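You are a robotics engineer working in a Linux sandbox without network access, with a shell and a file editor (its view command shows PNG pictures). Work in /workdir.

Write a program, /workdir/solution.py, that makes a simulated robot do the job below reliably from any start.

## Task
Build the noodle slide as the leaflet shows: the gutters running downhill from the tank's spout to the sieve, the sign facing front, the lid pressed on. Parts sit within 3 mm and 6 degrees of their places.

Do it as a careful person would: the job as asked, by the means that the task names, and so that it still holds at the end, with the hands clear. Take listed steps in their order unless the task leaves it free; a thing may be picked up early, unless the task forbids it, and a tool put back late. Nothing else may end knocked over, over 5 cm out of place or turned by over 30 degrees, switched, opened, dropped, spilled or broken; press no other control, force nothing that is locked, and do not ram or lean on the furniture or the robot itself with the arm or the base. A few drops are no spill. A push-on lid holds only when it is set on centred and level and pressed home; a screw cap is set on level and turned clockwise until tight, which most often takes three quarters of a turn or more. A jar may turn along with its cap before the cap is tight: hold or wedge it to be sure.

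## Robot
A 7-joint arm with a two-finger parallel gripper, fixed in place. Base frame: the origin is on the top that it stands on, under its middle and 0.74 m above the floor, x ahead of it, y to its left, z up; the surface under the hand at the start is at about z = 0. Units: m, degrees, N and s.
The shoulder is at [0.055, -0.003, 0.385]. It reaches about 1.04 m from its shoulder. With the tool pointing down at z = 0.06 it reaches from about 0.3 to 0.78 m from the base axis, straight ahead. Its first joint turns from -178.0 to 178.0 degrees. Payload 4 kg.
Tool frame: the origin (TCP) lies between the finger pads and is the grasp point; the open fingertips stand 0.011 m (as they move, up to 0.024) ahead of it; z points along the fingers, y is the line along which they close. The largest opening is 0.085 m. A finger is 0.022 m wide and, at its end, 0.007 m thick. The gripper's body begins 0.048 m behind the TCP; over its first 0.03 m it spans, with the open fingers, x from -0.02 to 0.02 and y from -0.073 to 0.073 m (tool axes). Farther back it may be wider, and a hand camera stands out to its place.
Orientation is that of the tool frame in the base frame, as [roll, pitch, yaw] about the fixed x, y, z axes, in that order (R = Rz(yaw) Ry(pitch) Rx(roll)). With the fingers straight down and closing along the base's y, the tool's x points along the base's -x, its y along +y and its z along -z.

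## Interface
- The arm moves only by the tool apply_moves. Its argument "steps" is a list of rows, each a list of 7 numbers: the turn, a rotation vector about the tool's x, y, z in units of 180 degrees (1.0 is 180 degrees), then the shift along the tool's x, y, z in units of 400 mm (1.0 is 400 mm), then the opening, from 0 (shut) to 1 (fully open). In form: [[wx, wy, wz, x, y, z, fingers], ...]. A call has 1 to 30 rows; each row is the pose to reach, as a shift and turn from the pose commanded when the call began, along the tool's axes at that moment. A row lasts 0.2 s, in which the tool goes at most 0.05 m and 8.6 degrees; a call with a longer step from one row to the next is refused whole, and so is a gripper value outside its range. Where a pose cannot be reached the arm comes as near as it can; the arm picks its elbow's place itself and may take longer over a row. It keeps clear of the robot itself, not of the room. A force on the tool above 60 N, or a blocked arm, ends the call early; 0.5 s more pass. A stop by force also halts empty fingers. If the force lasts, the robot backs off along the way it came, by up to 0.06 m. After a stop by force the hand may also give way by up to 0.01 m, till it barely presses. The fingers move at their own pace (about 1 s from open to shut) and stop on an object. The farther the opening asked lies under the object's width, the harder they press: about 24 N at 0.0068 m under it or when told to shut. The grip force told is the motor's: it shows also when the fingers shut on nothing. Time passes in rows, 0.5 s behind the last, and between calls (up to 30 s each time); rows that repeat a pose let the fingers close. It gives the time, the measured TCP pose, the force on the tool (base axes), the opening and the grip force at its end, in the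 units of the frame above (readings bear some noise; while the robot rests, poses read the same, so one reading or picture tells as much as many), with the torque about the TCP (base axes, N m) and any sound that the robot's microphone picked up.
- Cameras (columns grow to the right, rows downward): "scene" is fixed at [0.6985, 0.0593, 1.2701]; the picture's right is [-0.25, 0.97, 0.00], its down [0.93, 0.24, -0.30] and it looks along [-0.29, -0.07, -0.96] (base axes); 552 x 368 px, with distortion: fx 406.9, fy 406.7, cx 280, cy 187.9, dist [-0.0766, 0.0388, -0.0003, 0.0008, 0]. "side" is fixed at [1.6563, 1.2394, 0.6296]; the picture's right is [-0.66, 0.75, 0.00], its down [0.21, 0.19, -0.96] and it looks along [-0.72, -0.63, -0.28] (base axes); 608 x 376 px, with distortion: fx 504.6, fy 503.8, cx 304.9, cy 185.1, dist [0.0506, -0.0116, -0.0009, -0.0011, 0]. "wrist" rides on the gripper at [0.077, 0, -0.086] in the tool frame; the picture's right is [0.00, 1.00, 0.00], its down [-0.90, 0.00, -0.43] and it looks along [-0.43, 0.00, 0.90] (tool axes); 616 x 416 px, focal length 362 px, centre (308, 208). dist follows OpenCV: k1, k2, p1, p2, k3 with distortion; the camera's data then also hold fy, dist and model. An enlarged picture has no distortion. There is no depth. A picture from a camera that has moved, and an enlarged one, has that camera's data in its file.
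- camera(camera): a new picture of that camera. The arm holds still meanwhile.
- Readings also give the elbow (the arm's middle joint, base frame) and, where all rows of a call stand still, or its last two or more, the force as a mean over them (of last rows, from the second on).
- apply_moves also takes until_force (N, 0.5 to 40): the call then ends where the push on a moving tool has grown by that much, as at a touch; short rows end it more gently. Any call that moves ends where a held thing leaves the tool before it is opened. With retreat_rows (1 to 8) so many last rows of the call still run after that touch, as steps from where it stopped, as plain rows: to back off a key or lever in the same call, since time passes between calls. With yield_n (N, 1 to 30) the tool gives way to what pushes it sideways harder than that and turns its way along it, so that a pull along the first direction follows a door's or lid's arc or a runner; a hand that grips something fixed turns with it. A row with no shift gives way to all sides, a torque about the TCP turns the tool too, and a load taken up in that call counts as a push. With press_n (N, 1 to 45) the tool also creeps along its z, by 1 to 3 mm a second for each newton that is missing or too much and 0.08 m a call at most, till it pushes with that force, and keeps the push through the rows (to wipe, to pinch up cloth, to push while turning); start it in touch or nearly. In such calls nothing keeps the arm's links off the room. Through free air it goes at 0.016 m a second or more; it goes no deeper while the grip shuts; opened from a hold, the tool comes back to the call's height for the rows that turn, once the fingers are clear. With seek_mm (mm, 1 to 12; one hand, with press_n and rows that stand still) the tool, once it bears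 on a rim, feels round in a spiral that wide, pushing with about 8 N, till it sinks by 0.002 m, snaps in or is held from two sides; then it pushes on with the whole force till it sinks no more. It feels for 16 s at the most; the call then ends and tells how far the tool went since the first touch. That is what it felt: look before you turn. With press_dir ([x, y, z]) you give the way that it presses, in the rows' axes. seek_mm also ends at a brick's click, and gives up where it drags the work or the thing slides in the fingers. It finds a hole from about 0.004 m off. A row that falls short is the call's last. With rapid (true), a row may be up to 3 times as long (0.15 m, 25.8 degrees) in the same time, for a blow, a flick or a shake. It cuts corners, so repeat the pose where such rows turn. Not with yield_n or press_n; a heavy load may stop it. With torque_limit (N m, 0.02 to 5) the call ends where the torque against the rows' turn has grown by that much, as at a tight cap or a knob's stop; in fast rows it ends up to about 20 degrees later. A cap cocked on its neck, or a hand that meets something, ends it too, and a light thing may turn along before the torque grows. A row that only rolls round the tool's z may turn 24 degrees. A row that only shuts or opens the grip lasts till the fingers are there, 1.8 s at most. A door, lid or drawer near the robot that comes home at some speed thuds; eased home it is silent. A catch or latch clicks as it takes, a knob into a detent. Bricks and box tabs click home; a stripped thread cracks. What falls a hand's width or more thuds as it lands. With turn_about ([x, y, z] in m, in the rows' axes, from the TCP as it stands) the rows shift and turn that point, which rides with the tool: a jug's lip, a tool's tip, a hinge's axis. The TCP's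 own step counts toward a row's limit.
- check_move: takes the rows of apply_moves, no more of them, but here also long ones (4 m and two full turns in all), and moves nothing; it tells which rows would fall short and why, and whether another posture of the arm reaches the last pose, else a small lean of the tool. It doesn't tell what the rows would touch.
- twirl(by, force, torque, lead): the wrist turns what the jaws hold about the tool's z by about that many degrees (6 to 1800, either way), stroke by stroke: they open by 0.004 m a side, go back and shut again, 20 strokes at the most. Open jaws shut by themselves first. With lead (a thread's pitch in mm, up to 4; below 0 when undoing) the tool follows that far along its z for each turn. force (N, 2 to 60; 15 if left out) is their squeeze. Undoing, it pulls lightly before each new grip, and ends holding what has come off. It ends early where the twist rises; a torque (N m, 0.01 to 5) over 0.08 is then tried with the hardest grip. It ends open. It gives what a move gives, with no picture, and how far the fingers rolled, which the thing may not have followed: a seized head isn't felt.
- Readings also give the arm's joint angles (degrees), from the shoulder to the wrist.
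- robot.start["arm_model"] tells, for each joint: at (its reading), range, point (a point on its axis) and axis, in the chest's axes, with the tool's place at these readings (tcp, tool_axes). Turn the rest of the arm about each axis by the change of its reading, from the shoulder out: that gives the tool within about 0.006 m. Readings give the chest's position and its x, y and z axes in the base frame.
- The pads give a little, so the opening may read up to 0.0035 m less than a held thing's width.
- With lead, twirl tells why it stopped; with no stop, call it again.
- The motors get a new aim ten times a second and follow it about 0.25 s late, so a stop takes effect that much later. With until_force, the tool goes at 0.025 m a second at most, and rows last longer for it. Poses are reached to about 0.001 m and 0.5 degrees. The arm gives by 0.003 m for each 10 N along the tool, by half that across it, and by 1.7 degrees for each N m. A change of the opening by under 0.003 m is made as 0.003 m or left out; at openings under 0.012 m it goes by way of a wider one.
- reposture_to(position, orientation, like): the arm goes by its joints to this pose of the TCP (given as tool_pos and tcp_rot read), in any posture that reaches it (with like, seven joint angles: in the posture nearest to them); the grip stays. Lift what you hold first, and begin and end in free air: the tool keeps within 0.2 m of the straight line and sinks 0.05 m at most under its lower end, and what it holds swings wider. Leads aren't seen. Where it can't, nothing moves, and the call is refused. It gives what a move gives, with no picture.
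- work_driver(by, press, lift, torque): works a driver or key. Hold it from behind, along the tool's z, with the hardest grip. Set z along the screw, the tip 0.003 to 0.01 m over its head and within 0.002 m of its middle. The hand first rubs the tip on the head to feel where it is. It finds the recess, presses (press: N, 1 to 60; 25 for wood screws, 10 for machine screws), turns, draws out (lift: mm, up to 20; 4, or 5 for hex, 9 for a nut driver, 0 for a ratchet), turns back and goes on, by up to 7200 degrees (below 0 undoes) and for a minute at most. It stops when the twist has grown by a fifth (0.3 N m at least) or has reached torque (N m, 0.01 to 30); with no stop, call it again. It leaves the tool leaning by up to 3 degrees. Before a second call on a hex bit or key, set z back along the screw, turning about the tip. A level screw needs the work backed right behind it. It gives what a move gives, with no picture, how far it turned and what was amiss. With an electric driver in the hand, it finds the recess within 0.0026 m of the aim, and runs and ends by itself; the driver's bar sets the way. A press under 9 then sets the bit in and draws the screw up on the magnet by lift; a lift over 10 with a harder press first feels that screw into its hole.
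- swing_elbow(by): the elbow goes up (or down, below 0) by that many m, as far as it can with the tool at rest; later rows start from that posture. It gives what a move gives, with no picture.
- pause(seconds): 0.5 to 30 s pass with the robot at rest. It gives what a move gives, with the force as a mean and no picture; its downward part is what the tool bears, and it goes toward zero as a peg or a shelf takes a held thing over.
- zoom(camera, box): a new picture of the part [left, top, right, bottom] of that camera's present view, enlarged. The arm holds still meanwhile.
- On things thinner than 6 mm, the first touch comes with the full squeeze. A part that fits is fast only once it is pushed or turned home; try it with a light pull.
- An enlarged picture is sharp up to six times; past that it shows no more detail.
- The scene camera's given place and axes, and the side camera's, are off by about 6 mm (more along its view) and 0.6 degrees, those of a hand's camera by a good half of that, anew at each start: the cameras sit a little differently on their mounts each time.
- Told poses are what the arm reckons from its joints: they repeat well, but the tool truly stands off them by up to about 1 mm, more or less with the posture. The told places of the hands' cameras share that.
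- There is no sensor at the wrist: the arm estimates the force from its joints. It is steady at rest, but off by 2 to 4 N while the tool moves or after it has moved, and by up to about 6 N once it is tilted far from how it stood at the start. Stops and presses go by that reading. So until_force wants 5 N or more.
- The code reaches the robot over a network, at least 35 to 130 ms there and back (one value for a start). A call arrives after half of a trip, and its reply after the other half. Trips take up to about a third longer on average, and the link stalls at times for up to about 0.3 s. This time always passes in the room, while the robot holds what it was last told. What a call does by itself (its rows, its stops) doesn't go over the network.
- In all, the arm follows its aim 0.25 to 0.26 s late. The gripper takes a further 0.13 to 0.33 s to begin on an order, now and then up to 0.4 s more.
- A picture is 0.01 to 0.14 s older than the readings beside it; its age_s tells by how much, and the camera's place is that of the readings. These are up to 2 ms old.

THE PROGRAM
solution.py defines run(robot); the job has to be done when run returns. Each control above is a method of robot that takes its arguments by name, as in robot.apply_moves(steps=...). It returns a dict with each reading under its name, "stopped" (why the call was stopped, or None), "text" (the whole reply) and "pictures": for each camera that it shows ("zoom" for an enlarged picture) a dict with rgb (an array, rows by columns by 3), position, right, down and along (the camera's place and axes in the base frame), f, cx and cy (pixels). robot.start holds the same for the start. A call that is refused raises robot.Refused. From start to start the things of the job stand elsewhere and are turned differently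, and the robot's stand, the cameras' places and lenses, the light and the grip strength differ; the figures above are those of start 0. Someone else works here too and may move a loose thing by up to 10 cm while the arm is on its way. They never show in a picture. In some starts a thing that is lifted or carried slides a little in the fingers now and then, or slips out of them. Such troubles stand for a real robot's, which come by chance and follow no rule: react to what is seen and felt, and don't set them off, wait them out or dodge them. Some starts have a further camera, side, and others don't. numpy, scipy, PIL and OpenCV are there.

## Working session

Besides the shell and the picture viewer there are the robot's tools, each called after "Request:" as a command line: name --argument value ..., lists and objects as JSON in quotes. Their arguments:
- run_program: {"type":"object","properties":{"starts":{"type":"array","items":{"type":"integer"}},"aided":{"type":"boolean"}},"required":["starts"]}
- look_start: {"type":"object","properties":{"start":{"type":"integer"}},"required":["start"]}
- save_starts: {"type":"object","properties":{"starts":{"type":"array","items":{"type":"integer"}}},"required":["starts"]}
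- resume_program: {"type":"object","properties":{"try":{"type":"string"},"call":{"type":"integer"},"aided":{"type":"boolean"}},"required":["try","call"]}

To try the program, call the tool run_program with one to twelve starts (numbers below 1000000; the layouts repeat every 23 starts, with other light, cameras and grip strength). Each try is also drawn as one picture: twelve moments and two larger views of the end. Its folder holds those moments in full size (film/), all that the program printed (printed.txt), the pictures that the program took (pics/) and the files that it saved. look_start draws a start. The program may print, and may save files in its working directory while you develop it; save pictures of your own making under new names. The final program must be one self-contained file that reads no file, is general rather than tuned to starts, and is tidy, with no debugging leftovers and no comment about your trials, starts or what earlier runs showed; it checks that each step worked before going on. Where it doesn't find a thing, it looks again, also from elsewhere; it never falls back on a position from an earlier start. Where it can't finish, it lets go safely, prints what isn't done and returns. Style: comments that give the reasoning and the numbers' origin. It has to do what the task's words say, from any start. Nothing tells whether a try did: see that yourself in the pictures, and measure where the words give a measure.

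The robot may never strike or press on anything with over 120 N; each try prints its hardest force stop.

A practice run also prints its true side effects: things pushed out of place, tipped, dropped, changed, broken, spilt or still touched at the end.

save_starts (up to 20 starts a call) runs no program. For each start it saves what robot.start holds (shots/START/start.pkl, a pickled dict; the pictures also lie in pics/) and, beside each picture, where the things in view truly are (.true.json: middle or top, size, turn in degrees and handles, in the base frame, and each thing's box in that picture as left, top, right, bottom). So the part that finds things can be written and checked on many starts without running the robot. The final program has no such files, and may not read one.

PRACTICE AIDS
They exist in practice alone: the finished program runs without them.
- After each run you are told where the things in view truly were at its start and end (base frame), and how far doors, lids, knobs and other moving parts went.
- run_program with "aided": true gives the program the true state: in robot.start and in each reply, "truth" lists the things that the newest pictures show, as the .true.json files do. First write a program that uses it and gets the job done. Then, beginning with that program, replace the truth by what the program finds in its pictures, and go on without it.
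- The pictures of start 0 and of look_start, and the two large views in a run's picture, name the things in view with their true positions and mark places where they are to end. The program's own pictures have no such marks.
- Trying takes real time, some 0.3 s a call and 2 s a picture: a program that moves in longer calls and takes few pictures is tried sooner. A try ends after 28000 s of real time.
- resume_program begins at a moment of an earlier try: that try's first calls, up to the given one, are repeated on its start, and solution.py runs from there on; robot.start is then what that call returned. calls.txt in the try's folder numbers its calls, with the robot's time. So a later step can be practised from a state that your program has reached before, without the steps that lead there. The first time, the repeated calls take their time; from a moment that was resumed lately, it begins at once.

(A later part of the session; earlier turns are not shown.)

View /workdir/view/survey.png

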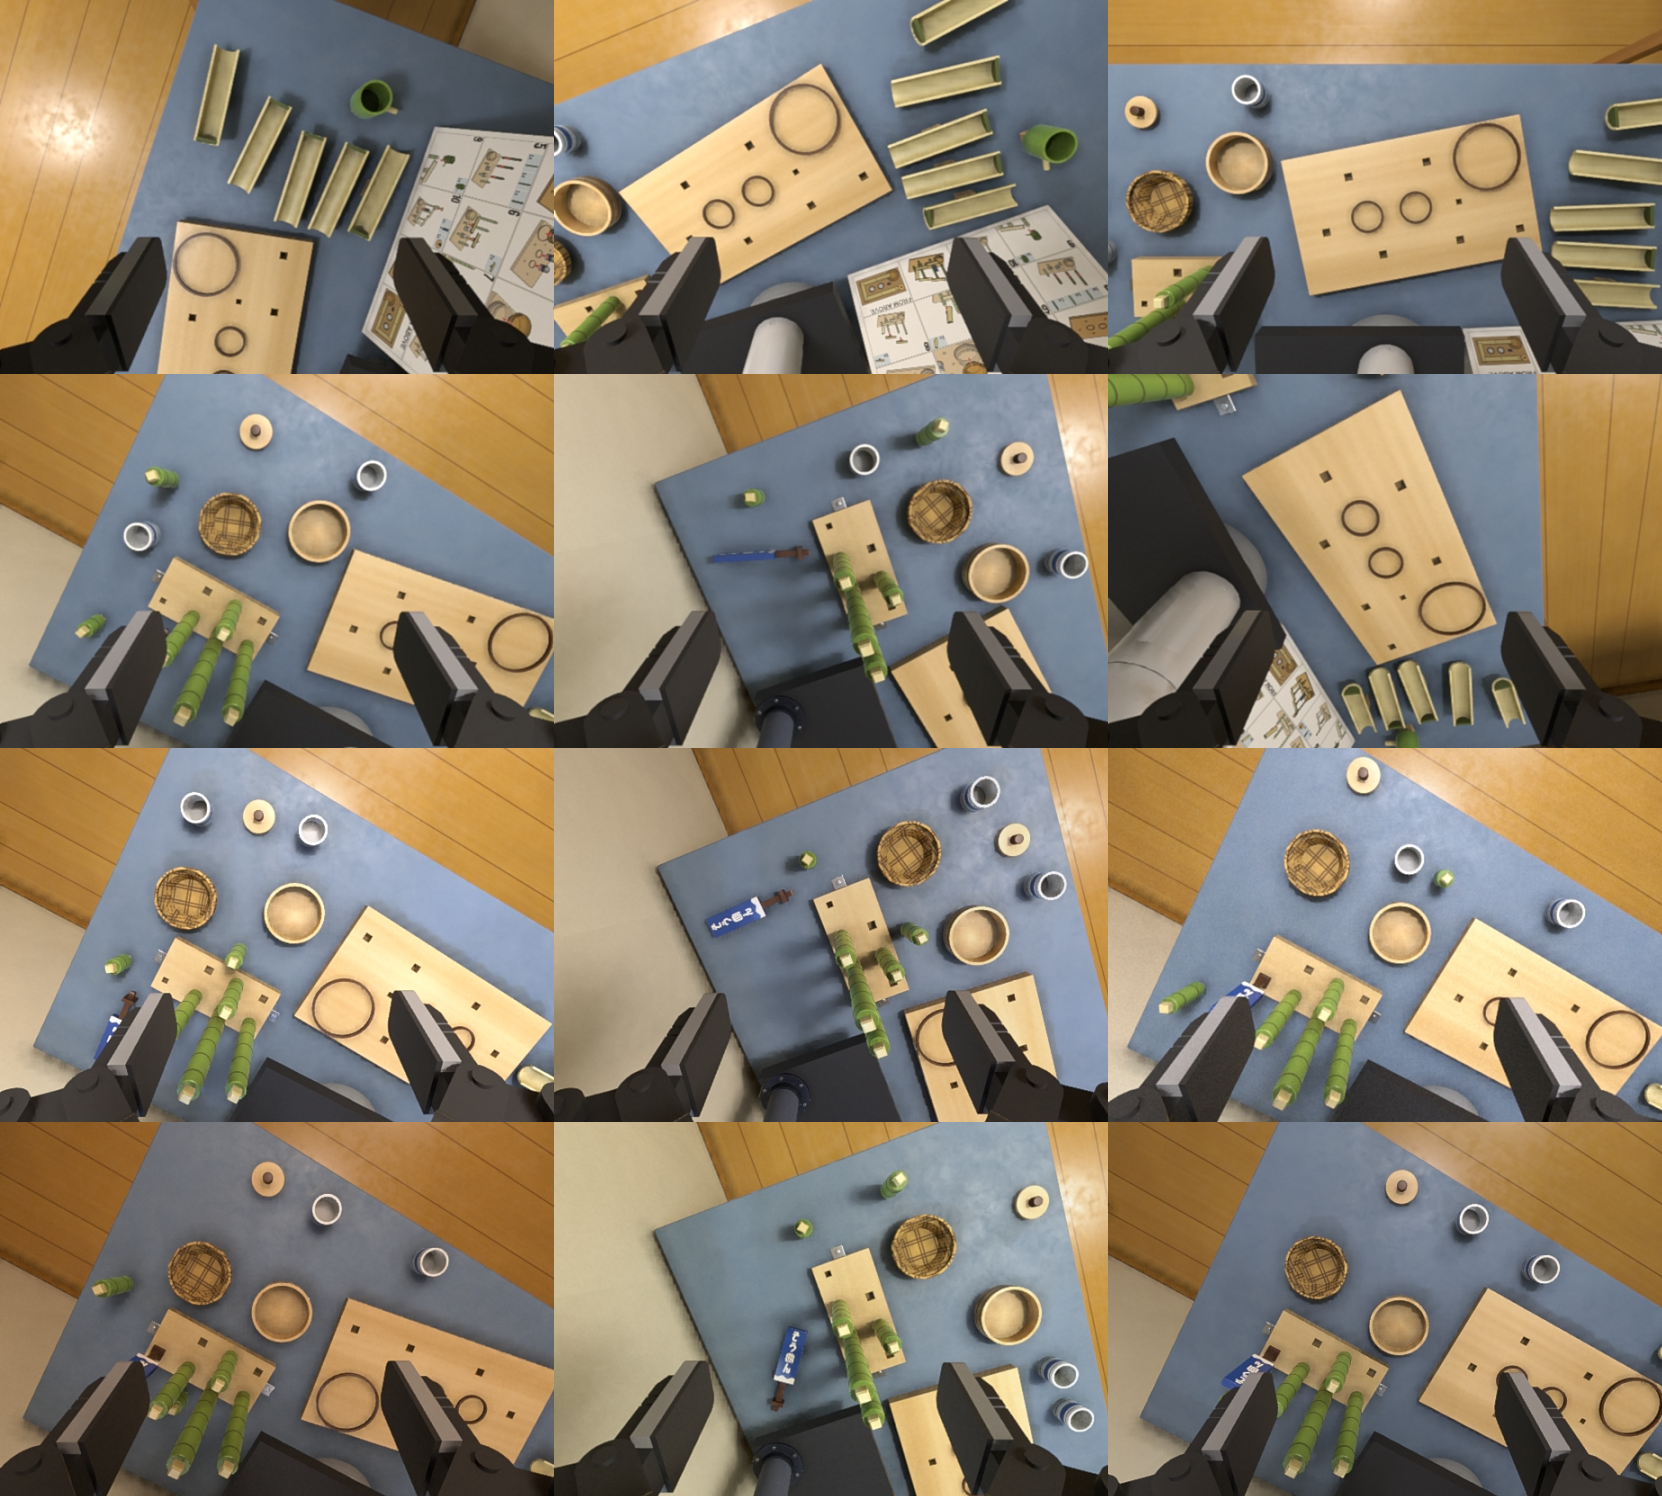

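```bash
cd /workdir && ls -la . src dev && cat src/a_head.py src/b_shapes.py
```

```text
.:
total 40
drwxr-xr-x  9 agent agent 4096 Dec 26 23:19 .
drwxr-xr-x 22 root  root  4096 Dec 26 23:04 ..
drwxr-xr-x  2 agent agent 4096 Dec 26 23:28 dev
drwxr-xr-x  2 agent agent 4096 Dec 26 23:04 pics
drwxr-xr-x 19 agent agent 4096 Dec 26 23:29 runs
drwxr-xr-x 14 agent agent 4096 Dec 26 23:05 shots
-rw-r--r--  1 agent agent 4058 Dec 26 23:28 solution.py
drwxr-xr-x  2 agent agent 4096 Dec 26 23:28 src
drwxr-xr-x  3 agent agent 4096 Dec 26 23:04 start0
drwxr-xr-x  2 agent agent 4096 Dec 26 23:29 view

dev:
total 60
drwxr-xr-x 2 agent agent 4096 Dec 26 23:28 .
drwxr-xr-x 9 agent agent 4096 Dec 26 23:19 ..
-rw-r--r-- 1 agent agent 2346 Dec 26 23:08 base.py
-rw-r--r-- 1 agent agent  196 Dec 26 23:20 cal3.pkl
-rw-r--r-- 1 agent agent 1680 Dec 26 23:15 geo.py
-rw-r--r-- 1 agent agent 1184 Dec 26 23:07 kin.py
-rw-r--r-- 1 agent agent 1167 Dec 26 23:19 m_board.py
-rw-r--r-- 1 agent agent 2111 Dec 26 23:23 m_env.py
-rw-r--r-- 1 agent agent 2123 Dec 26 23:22 m_more.py
-rw-r--r-- 1 agent agent 3686 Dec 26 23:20 m_parts.py
-rw-r--r-- 1 agent agent 7473 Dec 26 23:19 metro.py
-rw-r--r-- 1 agent agent  666 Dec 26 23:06 montage.py
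-rw-r--r-- 1 agent agent  546 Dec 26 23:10 show.py
-rw-r--r-- 1 agent agent 1956 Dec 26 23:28 t_motion.py

src:
total 24
drwxr-xr-x 2 agent agent 4096 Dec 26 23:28 .
drwxr-xr-x 9 agent agent 4096 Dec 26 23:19 ..
-rw-r--r-- 1 agent agent 1745 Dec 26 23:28 a_head.py
-rw-r--r-- 1 agent agent 9832 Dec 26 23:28 b_shapes.py
"""Builds the noodle slide in the leaflet's order.

Every part has a small mesh model. The hand camera finds a part by its colours
and then fits the model's edges to the pictures: on the table, in the fingers
and in its place. A planner picks a grip that is clear of everything both where
the part is and where it goes. Lengths are in metres unless a comment says mm.
"""
import heapq
import itertools

import cv2
import numpy as np
from scipy.spatial.transform import Rotation

MM = 0.001
UP = np.array([0.0, 0.0, 1.0])


# ---------------------------------------------------------------- rigid poses

def pose(point=(0, 0, 0), axes=np.eye(3)):
    result = np.eye(4)
    result[:3, :3], result[:3, 3] = axes, point
    return result


def shift(x=0.0, y=0.0, z=0.0):
    return pose((x, y, z))


def turn(axis, degrees):
    return pose(axes=Rotation.from_euler(axis, degrees, degrees=True).as_matrix())


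def inverse(frame):
    return pose(-frame[:3, :3].T @ frame[:3, 3], frame[:3, :3].T)


def apply(frame, points):
    return points @ frame[:3, :3].T + frame[:3, 3]


def nudge(vector):
    """The pose of a small shift and rotation vector."""
    return pose(vector[:3], Rotation.from_rotvec(vector[3:]).as_matrix())


def twist(frame):
    return np.r_[frame[:3, 3], Rotation.from_matrix(frame[:3, :3]).as_rotvec()]


def apart(a, b):
    """Distance and angle in degrees between two poses."""
    step = twist(inverse(a) @ b)
    return np.linalg.norm(step[:3]), np.degrees(np.linalg.norm(step[3:]))


def raised(frame, height):
    return shift(z=height) @ frame


def unit(vectors):
    return vectors / np.maximum(np.linalg.norm(vectors, axis=-1, keepdims=True), 1e-12)


def wrap(degrees):
    return (degrees + 180) % 360 - 180


# --------------------------------------------------------------------- shapes
# Sizes are in mm, measured by fitting these models to close-up pictures.

TABLE, WOOD, CREAM, GREEN, BROWN, WHITE, BLUE, WEAVE, HOLE, BLACK, PAPER, PRINT, UNKNOWN = range(13)


class Shape:
    """A coloured mesh for the camera, and boxes and tubes for clearance checks."""

    def __init__(self, name, turns=1):
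        self.name = name
        self.turns = turns  # symmetry about z: it looks the same this often in a turn (0: round)
        self.vertices, self.faces, self.colours, self.solids = [], [], [], []

    def sweep(self, rings, colours, frame=np.eye(4)):
        """Joins rings of points by four-sided faces."""
        rings = np.array(rings, float) * MM
        count, size = rings.shape[:2]
        first = sum(map(len, self.vertices))
        ring, at = np.meshgrid(np.arange(count - 1) * size, np.arange(size), indexing="ij")
        after = (at + 1) % size
        corners = np.stack([ring + at, ring + after, ring + size + after, ring + size + at], -1)
        colours = np.array(colours)
        self.vertices.append(apply(frame, rings.reshape(-1, 3)))
        self.faces.append(first + corners.reshape(-1, 4))
        self.colours.append(np.broadcast_to(
            colours[:, None] if colours.ndim == 1 else colours, ring.shape).ravel())
        return self

    def lathe(self, profile, colours, frame=np.eye(4), sides=32):
        """A round body from (radius, height) pairs."""
        angles = np.arange(sides) * 2 * np.pi / sides
        # Corners stand out by as much as the flats fall short of the circle.
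        circle = np.c_[np.cos(angles), np.sin(angles)] * 2 / (1 + np.cos(np.pi / sides))
        return self.sweep([np.c_[r * circle, np.full(sides, z)] for r, z in profile], colours, frame)

    def prism(self, profile, colours, frame=np.eye(4)):
        """A four-sided body from (half length, half width, height) triples."""
        return self.sweep([[(a, b, z), (-a, b, z), (-a, -b, z), (a, -b, z)] for a, b, z in profile],
                          colours, frame)

    def block(self, a, b, low, high, colours, frame=np.eye(4)):
        self.prism([(0, 0, low), (a, b, low), (a, b, high), (0, 0, high)], colours, frame)
        return self.solid_box(a, b, low, high, frame)

    def patch(self, a, b, colour, frame):
        """A flat mark on a face, such as the mouth of a hole."""
        return self.prism([(a, b, 0.02), (0, 0, 0.02)], colour, frame)

    def solid_box(self, a, b, low, high, frame=np.eye(4)):
        centre = frame @ shift(z=(low + high) / 2 * MM)
        self.solids.append((centre, np.array([a, b, (high - low) / 2]) * MM, False))
        return self

    def solid_tube(self, inner, outer, low, high, frame=np.eye(4)):
        centre = frame @ shift(z=(low + high) / 2 * MM)
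        middle, half = ((outer + inner) / 2, (outer - inner) / 2) if inner else (0, outer)
        self.solids.append((centre, np.array([middle, half, (high - low) / 2]) * MM, True))
        return self

    def finish(self):
        """Lists the edges with the two faces that meet in each."""
        self.vertices, self.faces, self.colours = map(
            np.concatenate, (self.vertices, self.faces, self.colours))
        quads = self.vertices[self.faces]
        self.normals = unit(np.cross(quads[:, 2] - quads[:, 0], quads[:, 3] - quads[:, 1]))
        sides = {}
        for face, corners in enumerate(self.faces):
            for ends in zip(corners, np.roll(corners, -1)):
                sides.setdefault(tuple(sorted(ends)), []).append(face)
        edges = np.array([(*ends, faces[0], faces[-1]) for ends, faces in sides.items()])
        length = np.linalg.norm(self.vertices[edges[:, 0]] - self.vertices[edges[:, 1]], axis=1)
        self.edges = edges[length > 0.1 * MM]
        left, right = self.edges[:, 2], self.edges[:, 3]
        # An edge shows where the surface bends by over 25 degrees, changes colour or ends.
        self.marked = (((self.normals[left] * self.normals[right]).sum(1) < 0.9)
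                       | (self.colours[left] != self.colours[right]) | (left == right))
        low, high = self.vertices.min(0), self.vertices.max(0)
        self.centre, self.height = (low + high) / 2, high[2]
        self.radius = np.linalg.norm(self.vertices - self.centre, axis=1).max()
        return self


def at_mm(x=0.0, y=0.0, z=0.0):
    return shift(x * MM, y * MM, z * MM)


# The board's x runs along it, away from the tank; its inscribed front faces -y.
BOARD_TOP = 26
POLE_HOLES = {1: (-40, -75.5), 2: (105, -75.5), 3: (165, 17.5),
              4: (70, 77.5), 5: (-75, 77.5), 6: (-187, 77.5)}
SIGN_HOLE = (-85, 7.5)
CUP_RINGS = ((-5, 2.5), (85, 2.5))
TUB_RING = (-148, -63.7)
RACK_TOP = 22
RACK_HOLES = [(x, y) for x in (-90, -30, 30) for y in (-30, 30)]
RACK_SIGN_HOLE = (95, 30)
TENON = 15  # every peg is this long, and ends in a 3 mm taper
GUTTER_RIM = at_mm(z=40.3) @ turn("y", 5)  # the channel falls by 5 degrees towards +x


def board_shape():
    shape = Shape("board").block(220, 127.5, 0, BOARD_TOP, WOOD)
    for hole in POLE_HOLES.values():
        shape.patch(7.2, 7.2, HOLE, at_mm(*hole, BOARD_TOP))
    shape.patch(5.2, 5.2, HOLE, at_mm(*SIGN_HOLE, BOARD_TOP))
    for centre, inner, outer in [(c, 25.5, 29.9) for c in CUP_RINGS] + [(TUB_RING, 56.1, 61)]:
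        frame = at_mm(*centre, BOARD_TOP)
        shape.lathe([(outer, 0), (outer, 5.5), (inner, 5.5), (inner, 0)], BROWN, frame)
        shape.solid_tube(inner, outer, 0, 6, frame)
    return shape.finish()


def rack_shape():
    shape = Shape("rack").block(115, 55, 0, RACK_TOP, WOOD)
    for hole in RACK_HOLES:
        shape.patch(7.7, 7.7, HOLE, at_mm(*hole, RACK_TOP))
    shape.patch(5.7, 5.7, HOLE, at_mm(*RACK_SIGN_HOLE, RACK_TOP))
    return shape.solid_box(137, 11, 0, 6).finish()  # with the tabs that screw it down


def pole_shape(rings):
    top = 35 + 40 * rings
    shape = Shape(f"{rings}-ring pole", turns=4)
    shape.prism([(0, 0, 0), (5.2, 5.2, 0), (7, 7, 3), (7, 7, TENON)], CREAM)
    shape.prism([(7, 7, top - TENON), (7, 7, top - 3), (5.2, 5.2, top), (0, 0, top)], CREAM)
    profile = [(0, TENON), (13.7, TENON), (14.45, TENON + 0.8)]
    for ring in range(rings):
        profile += [(14.45, 36.2 + 40 * ring), (14.9, 37.5 + 40 * ring), (14.45, 38.8 + 40 * ring)]
    profile += [(14.45, top - TENON - 0.8), (13.7, top - TENON), (0, top - TENON)]
    shape.lathe(profile, GREEN, sides=24)
    return shape.solid_tube(0, 14.7, TENON, top - TENON).solid_box(7, 7, 0, top).finish()


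def gutter_shape():
    angles = np.linspace(np.pi, 0, 13)
    rings = [[(x, r * np.cos(a), -r * np.sin(a)) for x, r in ((-85, 18), (85, 18), (85, 22), (-85, 22))]
             for a in angles]
    rings = [[np.mean(rings[0], 0)] * 4] + rings + [[np.mean(rings[-1], 0)] * 4]
    colours = [[CREAM] * 4] + [[CREAM, CREAM, GREEN, CREAM]] * 12 + [[CREAM] * 4]
    shape = Shape("gutter").sweep(rings, colours, GUTTER_RIM)
    # The high end is closed by a dark green wall.
    wall = [[(x, r * np.cos(a), 0.05 - r * np.sin(a) - (0 if r else 8)) for a in angles]
            for x, r in ((-84, 0), (-84, 19), (-78, 19), (-78, 0))]
    shape.sweep(wall, GREEN, GUTTER_RIM).block(17, 17, 0, 20, WOOD)
    for half_width, depth in ((22, 7), (19.5, 14), (13, 22)):
        shape.solid_box(85, half_width, -depth, 0, GUTTER_RIM)
    return shape.finish()


def tank_shape():
    spout = at_mm(29, 0, 31.5) @ turn("y", 101.5)
    shape = Shape("tank").block(17, 17, 0, 20, WOOD)
    shape.lathe([(0, 20), (28, 20), (28, 80), (23.9, 80), (23.9, 25), (0, 25)], GREEN)
    shape.lathe([(0, -4), (5, -4), (5, 27.7), (0, 27.7)], CREAM, spout, sides=16)
    return shape.solid_tube(0, 28, 20, 80).solid_tube(0, 5, 0, 28, spout).finish()


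def lid_shape():
    profile = [(0, 0), (21.2, 0), (24, 4), (24, 7), (28.9, 7), (28.9, 12), (8.9, 12),
               (8.9, 26.6), (7.4, 28.1), (0, 28.1)]
    shape = Shape("lid", turns=0).lathe(profile, [WOOD] * 6 + [BROWN] * 3)
    return shape.solid_tube(0, 24, 0, 7).solid_tube(0, 29, 7, 12).solid_tube(0, 9, 12, 28).finish()


def sign_shape():
    """Its lettered face looks along -y, as the board's front does."""
    shape = Shape("sign").prism([(0, 0, 0), (3.2, 3.2, 0), (5, 5, 3), (5, 5, TENON)], BROWN)
    shape.block(11.8, 11.6, TENON, 22.8, BROWN).block(5.7, 5.5, 22.8, 65.3, BROWN)
    shape.block(19.9, 5.5, 65.3, 174.8, BLUE)
    face = at_mm(y=-5.5) @ turn("x", 90)
    shape.patch(19.8, 3, WHITE, face @ at_mm(y=68.4)).patch(9, 42, PRINT, face @ at_mm(y=127))
    return shape.solid_box(5, 5, 0, TENON).finish()


def cup_shape():
    profile = [(0, 0), (24.45, 0), (24.45, 24), (24.45, 35.9), (24.45, 48), (20.85, 48), (20.85, 5.2), (0, 5.2)]
    shape = Shape("cup", turns=0).lathe(profile, [WHITE, WHITE, BLUE] + [WHITE] * 4)
    return shape.solid_tube(20.8, 24.5, 0, 48).solid_tube(0, 24, 0, 5).finish()


def tub_shape():
    profile = [(0, 0), (55, 0), (55, 10.6), (55, 13.2), (55, 26.6), (55, 29.2), (55, 36), (49.8, 36),
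               (49.8, 5), (0, 5)]
    shape = Shape("tub", turns=0).lathe(profile, [WOOD, WOOD, BROWN, WOOD, BROWN] + [WOOD] * 4)
    return shape.solid_tube(49.8, 55, 0, 36).solid_tube(0, 55, 0, 5).finish()


def sieve_shape():
    profile = [(0, 0), (36.2, 0), (46, 22), (55.8, 22), (55.8, 36), (51.7, 36), (51.7, 26), (43.8, 26),
               (33.9, 4), (0, 4)]
    shape = Shape("sieve", turns=0).lathe(profile, WEAVE)
    shape.solid_tube(51.7, 55.8, 22, 36).solid_tube(43, 55, 22, 26)
    return shape.solid_tube(34, 44, 4, 22).solid_tube(0, 37, 0, 4).finish()


BOARD, RACK, GUTTER, TANK, LID = board_shape(), rack_shape(), gutter_shape(), tank_shape(), lid_shape()
SIGN, CUP, TUB, SIEVE = sign_shape(), cup_shape(), tub_shape(), sieve_shape()
POLES = {rings: pole_shape(rings) for rings in range(1, 7)}
```

```bash
cd /workdir && cat dev/metro.py dev/geo.py dev/kin.py dev/t_motion.py dev/montage.py dev/show.py
```

```text
"""Metrology: parametric meshes fitted to pictures."""
import sys; sys.path.insert(0,'/workdir/dev')
import numpy as np, cv2, pickle
from scipy.spatial.transform import Rotation as Rot
from scipy.optimize import least_squares
from geo import load
np.set_printoptions(precision=3,suppress=True,linewidth=160)
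TABLE,WOOD,CREAM,GREEN,BROWN,WHITE,BLUE,WEAVE,HOLE,DARK=range(10)
def pose(p=(0,0,0),R=np.eye(3)):
    T=np.eye(4);T[:3,:3]=R;T[:3,3]=p;return T
def twist(v): return pose(v[:3],Rot.from_rotvec(v[3:]).as_matrix())
def Rz(a): return Rot.from_euler('z',a,degrees=True).as_matrix()
def Ry(a): return Rot.from_euler('y',a,degrees=True).as_matrix()
def Rx(a): return Rot.from_euler('x',a,degrees=True).as_matrix()
def app(T,X): return X@T[:3,:3].T+T[:3,3]
class Mesh:
    def __init__(s): s.V=[];s.F=[];s.C=[];s.n=0
    def sweep(s,rings,cols,T=None):
        rings=np.array(rings,float); m,k,_=rings.shape
        V=rings.reshape(-1,3)
        s.V.append(V if T is None else app(T,V))
        i,j=np.meshgrid(np.arange(m-1),np.arange(k),indexing='ij')
        s.F.append(s.n+np.stack([i*k+j,i*k+(j+1)%k,(i+1)*k+(j+1)%k,(i+1)*k+j],-1).reshape(-1,4))
        c=np.array(cols); c=c[:,None] if c.ndim==1 else c
        s.C.append(np.broadcast_to(c,(m-1,k)).ravel()); s.n+=m*k; return s
    def lathe(s,prof,cols,T=None,k=32):
        a=np.arange(k)*2*np.pi/k; g=2/(1+np.cos(np.pi/k))
        return s.sweep([np.stack([g*r*np.cos(a),g*r*np.sin(a),np.full(k,z)],1) for r,z in prof],cols,T)
    def prism(s,prof,cols,T=None):
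        return s.sweep([[(a,b,z),(-a,b,z),(-a,-b,z),(a,-b,z)] for a,b,z in prof],cols,T)
    def box(s,a,b,z0,z1,col,T=None): return s.prism([(0,0,z0),(a,b,z0),(a,b,z1),(0,0,z1)],col,T)
    def done(s,topo=True):
        s.V=np.concatenate(s.V)/1000
        if not topo: return s
        s.F=np.concatenate(s.F);s.C=np.concatenate(s.C)
        Q=s.V[s.F]; N=np.cross(Q[:,2]-Q[:,0],Q[:,3]-Q[:,1]); s.N=N/np.maximum(np.linalg.norm(N,axis=1),1e-15)[:,None]
        d={}
        for f,q in enumerate(s.F):
            for a,b in zip(q,np.roll(q,-1)): d.setdefault((min(a,b),max(a,b)),[]).append(f)
        E=[(a,b,f[0],f[-1]) for (a,b),f in d.items() if np.linalg.norm(s.V[a]-s.V[b])>1e-4]
        s.E=np.array(E); f,g=s.E[:,2],s.E[:,3]
        s.sharp=((s.N[f]*s.N[g]).sum(1)<0.9)|(s.C[f]!=s.C[g])|(f==g)
        return s
def cast(D,Q,N):
    front=(N*Q[:,0]).sum(1)<0; idx=np.nonzero(front)[0]; Q=Q[front];N=N[front]
    ok=np.ones((len(D),len(Q)),bool)
    for i in range(4): ok&=D@np.cross(Q[:,i],Q[:,(i+1)%4]).T<=1e-14
    with np.errstate(all='ignore'): t=(N*Q[:,0]).sum(1)/(D@N.T)
    t=np.where(ok&(t>0),t,np.inf); j=t.argmin(1)
    return t[np.arange(len(D)),j],idx[j]
class View:
    def __init__(s,p):
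        s.rgb=p['rgb']; s.img=cv2.GaussianBlur(np.sqrt(p['rgb'].astype(np.float32))*16,(0,0),0.7); s.f=p['f'];s.c=np.array([p['cx'],p['cy']])
        R=np.stack([p['right'],p['down'],p['along']],1); u,_,v=np.linalg.svd(R); s.T0=pose(p['position'],u@v); s.T=s.T0
    def px(s,X): return X[...,:2]/X[...,2:]*s.f+s.c
    def at(s,im,uv): uv=(uv-0.5).astype(np.float32); return cv2.remap(im,uv[...,0],uv[...,1],cv2.INTER_LINEAR,borderMode=cv2.BORDER_REPLICATE)
def samples(m,T,v,step=5):
    M=np.linalg.inv(v.T)@T; V=app(M,m.V); N=m.N@M[:3,:3].T; Q=V[m.F]
    fr=(N*Q.mean(1)).sum(1)<0; a,b=fr[m.E[:,2]],fr[m.E[:,3]]
    E=m.E[(a!=b)|(a&m.sharp)]; E=E[(V[E[:,0],2]>0.02)&(V[E[:,1],2]>0.02)]
    L=np.linalg.norm(v.px(V[E[:,0]])-v.px(V[E[:,1]]),axis=1); cum=np.r_[0,np.cumsum(L)]
    s=np.arange(step/2,cum[-1],step); e=np.searchsorted(cum,s)-1; t=(s-cum[e])/L[e]
    i,j=E[e,0],E[e,1]; X=V[i]*(1-t[:,None])+V[j]*t[:,None]; uv=v.px(X)
    d=v.px(V[j])-v.px(V[i]); d/=np.linalg.norm(d,axis=1)[:,None]; n=np.stack([d[:,1],-d[:,0]],1)
    h,w=v.rgb.shape[:2]; ok=(uv[:,0]>4)&(uv[:,0]<w-4)&(uv[:,1]>4)&(uv[:,1]<h-4)
    i,j,t,X,uv,n=[x[ok] for x in (i,j,t,X,uv,n)]
    if not len(i): return i,j,t,uv,n
    r=np.linalg.norm(X,axis=1); th,_=cast(X/r[:,None],Q,N); ok=th>r-0.0004
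    return [x[ok] for x in (i,j,t,uv,n)]
def search(v,uv,n,R):
    s=np.arange(-R-1,R+1.01,0.5); tan=np.stack([-n[:,1],n[:,0]],1)
    P=sum(v.at(v.img,uv[:,None]+n[:,None]*s[None,:,None]+k*tan[:,None]) for k in (-1.5,0,1.5))/3
    G=np.linalg.norm(P[:,2:]-P[:,:-2],axis=2); s=s[1:-1]
    pk=(G[:,1:-1]>=G[:,:-2])&(G[:,1:-1]>=G[:,2:])
    S=np.minimum(G[:,1:-1],25)*pk*np.exp(-0.5*(s[1:-1]/(0.5*R))**2); k=S.argmax(1)+1; r=np.arange(len(k))
    a,b,c=G[r,k-1],G[r,k],G[r,k+1]; off=s[k]+0.25*(a-c)/np.minimum(a-2*b+c,-1e-6)
    return uv+n*off[:,None],np.clip((b-3)/10,0,1)*(S.max(1)>0)
def fit(build,dims,free,objs,cal,fitcal=False,Rs=(12,8,5,3,2,2),slack=0.0004,dof=None,verbose=True):
    """objs: list of [T, views, kwargs]; planar pose each, unless dof is given."""
    dims=dict(dims); dof=dof or [0,1,5]
    for R in Rs:
        obs=[]; vs=[]
        for o,(T,views,kw) in enumerate(objs):
            m=build(dims,**kw).done()
            for v in views:
                if v not in vs: vs.append(v)
                if not hasattr(v,'d'): v.d=np.zeros(3)
                v.T=pose(v.d)@v.T0@twist(cal); i,j,t,uv,n=samples(m,T,v)
                if len(i)==0: continue
                q,w=search(v,uv,n,R); obs.append((o,v,i,j,t[:,None],q,n,w))
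        nf=len(free); nd=len(dof)
        def unpack(x):
            d=dict(dims); d.update({k:dims[k]+x[a] for a,k in enumerate(free)})
            Ts=[]
            for o,(T,_,_) in enumerate(objs):
                w=np.zeros(6); w[dof]=x[nf+nd*o:nf+nd*o+nd]; w=w*[1e-3,1e-3,1e-3,.01,.01,.01]; Ts.append(pose(T[:3,3]+w[:3],Rot.from_rotvec(w[3:]).as_matrix()@T[:3,:3]))
            k=nf+nd*len(objs); c=cal+(x[k:k+6]*[1e-3,1e-3,1e-3,.003,.003,.003] if fitcal else 0)
            return d,Ts,c,x[k+6:].reshape(-1,3)*1e-3
        def res(x):
            d,Ts,c,dv=unpack(x); Vs=[build(d,**kw).done(False).V for _,_,kw in objs]; out=[]
            for o,v,i,j,t,q,n,w in obs:
                X=app(np.linalg.inv(pose(v.d+dv[vs.index(v)])@v.T0@twist(c))@Ts[o],Vs[o][i]*(1-t)+Vs[o][j]*t)
                out.append(((v.px(X)-q)*n).sum(1)*w)
            return np.concatenate(out),np.concatenate([x*0.3]+[(v.d+dv[a])/slack*1.5 for a,v in enumerate(vs)])
        x=np.zeros(nf+nd*len(objs)+6+3*len(vs))
        for it in range(3):
            r,p=res(x); W=1/(1+(r/(0.2*R))**2)**0.5; f0=np.r_[r*W,p]
            J=np.stack([(np.r_[(lambda z:np.r_[z[0]*W,z[1]])(res(x+e*1e-3))]-f0)/1e-3 for e in np.eye(len(x))],1)
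            x=x-np.linalg.lstsq(J,f0,rcond=None)[0]
        dims,Ts,cal,dv=unpack(x)
        for a,v in enumerate(vs): v.d=v.d+dv[a]; v.T=pose(v.d)@v.T0@twist(cal)
        for o,T in zip(objs,Ts): o[0]=T
    if verbose:
        print('rms',np.median(np.abs(r)).round(2),{k:round(float(dims[k]),2) for k in free}); print(' view shifts mm',[np.round(v.d*1000,1).tolist() for v in vs])
        for T,_,_ in objs: print(' pose',T[:3,3]*1000,Rot.from_matrix(T[:3,:3]).as_euler('xyz',degrees=True))
    return dims,cal
def overlay(build,dims,objs,cal):
    ims={}
    for T,views,kw in objs:
        m=build(dims,**kw).done()
        for v in views:
            v.T=pose(getattr(v,'d',np.zeros(3)))@v.T0@twist(cal)
            im=ims.setdefault(id(v),v.rgb[:,:,::-1].copy())
            for u in samples(m,T,v,4)[3]: im[int(u[1]),int(u[0])]=(255,0,255); im[int(u[1]),int(u[0])-1]=(255,0,255)
    return list(ims.values())
def V(run,name): return View(load(run,name)[1])
def at(x,y,z=0,yaw=0): return pose((x,y,z),Rz(yaw))
import numpy as np, cv2, pickle
np.set_printoptions(precision=4,suppress=True,linewidth=160)
def load(run,name):
    r=pickle.load(open(f'/workdir/runs/{run}/{name}.pkl','rb'))
    return r, list(r['pictures'].values())[0]
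def proj(p,X):
    d=np.asarray(X)-p['position']; z=d@p['along']
    x=d@p['right']/z; y=d@p['down']/z
    if 'dist' in p:
        k1,k2,p1,p2,k3=p['dist']; r2=x*x+y*y; s=1+k1*r2+k2*r2*r2
        x,y=x*s+2*p1*x*y+p2*(r2+2*x*x), y*s+p1*(r2+2*y*y)+2*p2*x*y
    return np.stack([p['f']*x+p['cx'],p.get('fy',p['f'])*y+p['cy']],-1)
def ray(p,u,v): 
    return p['along']+p['right']*(u-p['cx'])/p['f']+p['down']*(v-p['cy'])/p['f']
def onz(p,u,v,z):
    d=ray(p,u,v); return p['position']+d*(z-p['position'][2])/d[2]
def ortho(p,o,ex,ey,xr,yr,res,grid=None):
    xs=np.arange(xr[0],xr[1],res); ys=np.arange(yr[1],yr[0],-res)
    X=np.array(o)+xs[None,:,None]*np.array(ex)+ys[:,None,None]*np.array(ey)
    uv=proj(p,X).astype(np.float32)-0.5
    im=cv2.remap(p['rgb'][:,:,::-1],uv[...,0],uv[...,1],cv2.INTER_CUBIC)
    if grid:
        ov=im.copy()
        for g in np.arange(np.ceil(xr[0]/grid)*grid,xr[1],grid):
            c=int(round((g-xr[0])/res)); cv2.line(ov,(c,0),(c,im.shape[0]),(255,0,255),1); cv2.putText(im,f'{g*1000:.0f}',(c+2,12),0,0.4,(0,255,255),1); cv2.putText(ov,f'{g*1000:.0f}',(c+2,12),0,0.4,(0,255,255),1)
        for g in np.arange(np.ceil(yr[0]/grid)*grid,yr[1],grid):
            c=int(round((yr[1]-g)/res)); cv2.line(ov,(0,c),(im.shape[1],c),(255,0,255),1); cv2.putText(im,f'{g*1000:.0f}',(2,c-2),0,0.4,(0,255,255),1); cv2.putText(ov,f'{g*1000:.0f}',(2,c-2),0,0.4,(0,255,255),1)
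        im=cv2.addWeighted(im,0.65,ov,0.35,0)
    return im
import numpy as np, pickle
from scipy.spatial.transform import Rotation as Rot
class Kin:
    def __init__(s,start):
        m=start['arm_model']; s.at=np.array(m['at']); s.pt=np.array(m['point']); s.ax=np.array(m['axis'])
        s.ax/=np.linalg.norm(s.ax,axis=1)[:,None]
        s.tcp=np.array(m['tcp']); s.R=np.array(m['tool_axes']).T; s.c=np.array(start['chest position']); s.C=np.array(start['chest axes']).T
        s.rng=np.array(m['range'])
    def fk(s,q):
        R=np.eye(3); t=np.zeros(3); P=[];A=[]
        for i in range(7):
            P.append(R@s.pt[i]+t); A.append(R@s.ax[i])
            Ri=Rot.from_rotvec(s.ax[i]*np.radians(q[i]-s.at[i])).as_matrix()
            t=t+R@(s.pt[i]-Ri@s.pt[i]); R=R@Ri
        return s.c+s.C@(R@s.tcp+t), s.C@R@s.R, s.c+np.array(P)@s.C.T, np.array(A)@s.C.T
if __name__=='__main__':
    np.set_printoptions(precision=4,suppress=True)
    for n in range(12):
        st=pickle.load(open(f'/workdir/shots/{n}/start.pkl','rb'))
        k=Kin(st); print(n,st['tool_pos'],st['tcp_rot'],st['joint angles'],st['chest position'])
        if n<12:
            p,R,P,A=k.fk(np.zeros(7)); print(p,P[0],P[1])
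        if n==0: print(R,P,A,sep='\n')
BASE=np.array([0.06,0.0])
def polar(T,near=0.0):
    p=T[:3,3]; az=np.degrees(np.arctan2(p[1],p[0]-0.06)); r=np.hypot(p[1],p[0]-0.06)
    R=(turn('z',-az)@T)[:3,:3]; ax=np.cross(-UP,R[:,2]); tilt=unit(ax)*np.arctan2(np.linalg.norm(ax),-R[2,2])
    S=Rotation.from_rotvec(-tilt).as_matrix()@R; spin=np.degrees(np.arctan2(S[1,0],S[0,0]))
    return np.array([az,r,p[2],*np.degrees(tilt[:2]),near+wrap(spin-near)])
def unpolar(v):
    return shift(0.06)@turn('z',v[0])@shift(v[1],0,v[2])@nudge(np.r_[0,0,0,np.radians(v[3:5]),0])@turn('z',v[5])@turn('x',180)
class A:
    def __init__(s,robot): s.r=robot; s.note(robot.start); s.g=1.0; s.log=open('log.txt','w')
    def note(s,r): s.last=r; s.T=pose(r['tool_pos'],Rotation.from_euler('xyz',r['tcp_rot'],degrees=True).as_matrix()); s.q=r['joint angles']
    def rows(s,Ts,**kw):
        rows=[]
        for T in Ts:
            t=twist(inverse(s.T)@T); rows.append([*(t[3:]/np.pi),*(t[:3]/0.4),s.g])
        r=s.r.apply_moves(steps=np.round(rows,6).tolist(),**kw); s.note(r)
        e=twist(inverse(Ts[-1])@s.T)
        print('t',r['time'],'err',np.round(e[:3]*1000,1),np.round(np.degrees(e[3:]),2),'q',s.q,'pol',np.round(polar(s.T),2),'F',r['contact_force'],r['stopped'],[l for l in r['text'].split('\n') if 'reach' in l or 'leant' in l],file=s.log,flush=True)
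    def arc(s,v):
        a=polar(s.T,s.q[6]); v=np.array(v,float)
        n=1
        while True:
            Ts=[unpolar(a+(v-a)*k/n) for k in range(n+1)]
            d=np.array([apart(x,y) for x,y in zip(Ts,Ts[1:])])
            if d[:,0].max()<0.04 and d[:,1].max()<7.5: break
            n+=1
        Ts=Ts[1:]
        for i in range(0,len(Ts),20): s.rows(Ts[i:i+20])
    def shot(s,name):
        r=s.r.camera(camera='wrist'); import pickle; pickle.dump(r,open(name+'.pkl','wb'))
    def cam(s,x,y,z,yaw,pitch):
        R=(turn('z',yaw)@turn('x',180)@turn('y',-pitch))[:3,:3]
        s.arc(polar(pose(np.array([x,y,z])-R@[0.077,0,-0.086],R)))
import sys,cv2,numpy as np
def montage(files,out,cols=3,scale=1.0):
    ims=[cv2.imread(f) if isinstance(f,str) else f for f in files]
    ims=[i for i in ims if i is not None]
    ims=[cv2.resize(i,None,fx=scale,fy=scale,interpolation=cv2.INTER_CUBIC if scale>1 else cv2.INTER_AREA) for i in ims]
    h=max(i.shape[0] for i in ims);w=max(i.shape[1] for i in ims)
    rows=(len(ims)+cols-1)//cols
    M=np.zeros((rows*h,cols*w,3),np.uint8)
    for k,i in enumerate(ims):
        M[k//cols*h:k//cols*h+i.shape[0],k%cols*w:k%cols*w+i.shape[1]]=i
    cv2.imwrite(out,M)
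if __name__=='__main__':
    montage(sys.argv[4:],sys.argv[1],int(sys.argv[2]),float(sys.argv[3]))
import sys,pickle,cv2
sys.path.insert(0,'/workdir/dev')
from montage import montage
# show.py out cols scale rot run names...
out,cols,scale,rot,run=sys.argv[1:6]
ims=[]
for n in sys.argv[6:]:
    try: r=pickle.load(open(f'{run}/{n}.pkl','rb'))
    except Exception as e: print(e); continue
    p=list(r['pictures'].values())[0] if 'pictures' in r else r
    im=p['rgb'][:,:,::-1].copy()
    if rot=='1': im=cv2.rotate(im,cv2.ROTATE_180)
    cv2.putText(im,n,(5,18),0,0.6,(0,255,255),1)
    ims.append(im)
montage(ims,out,int(cols),float(scale))
```

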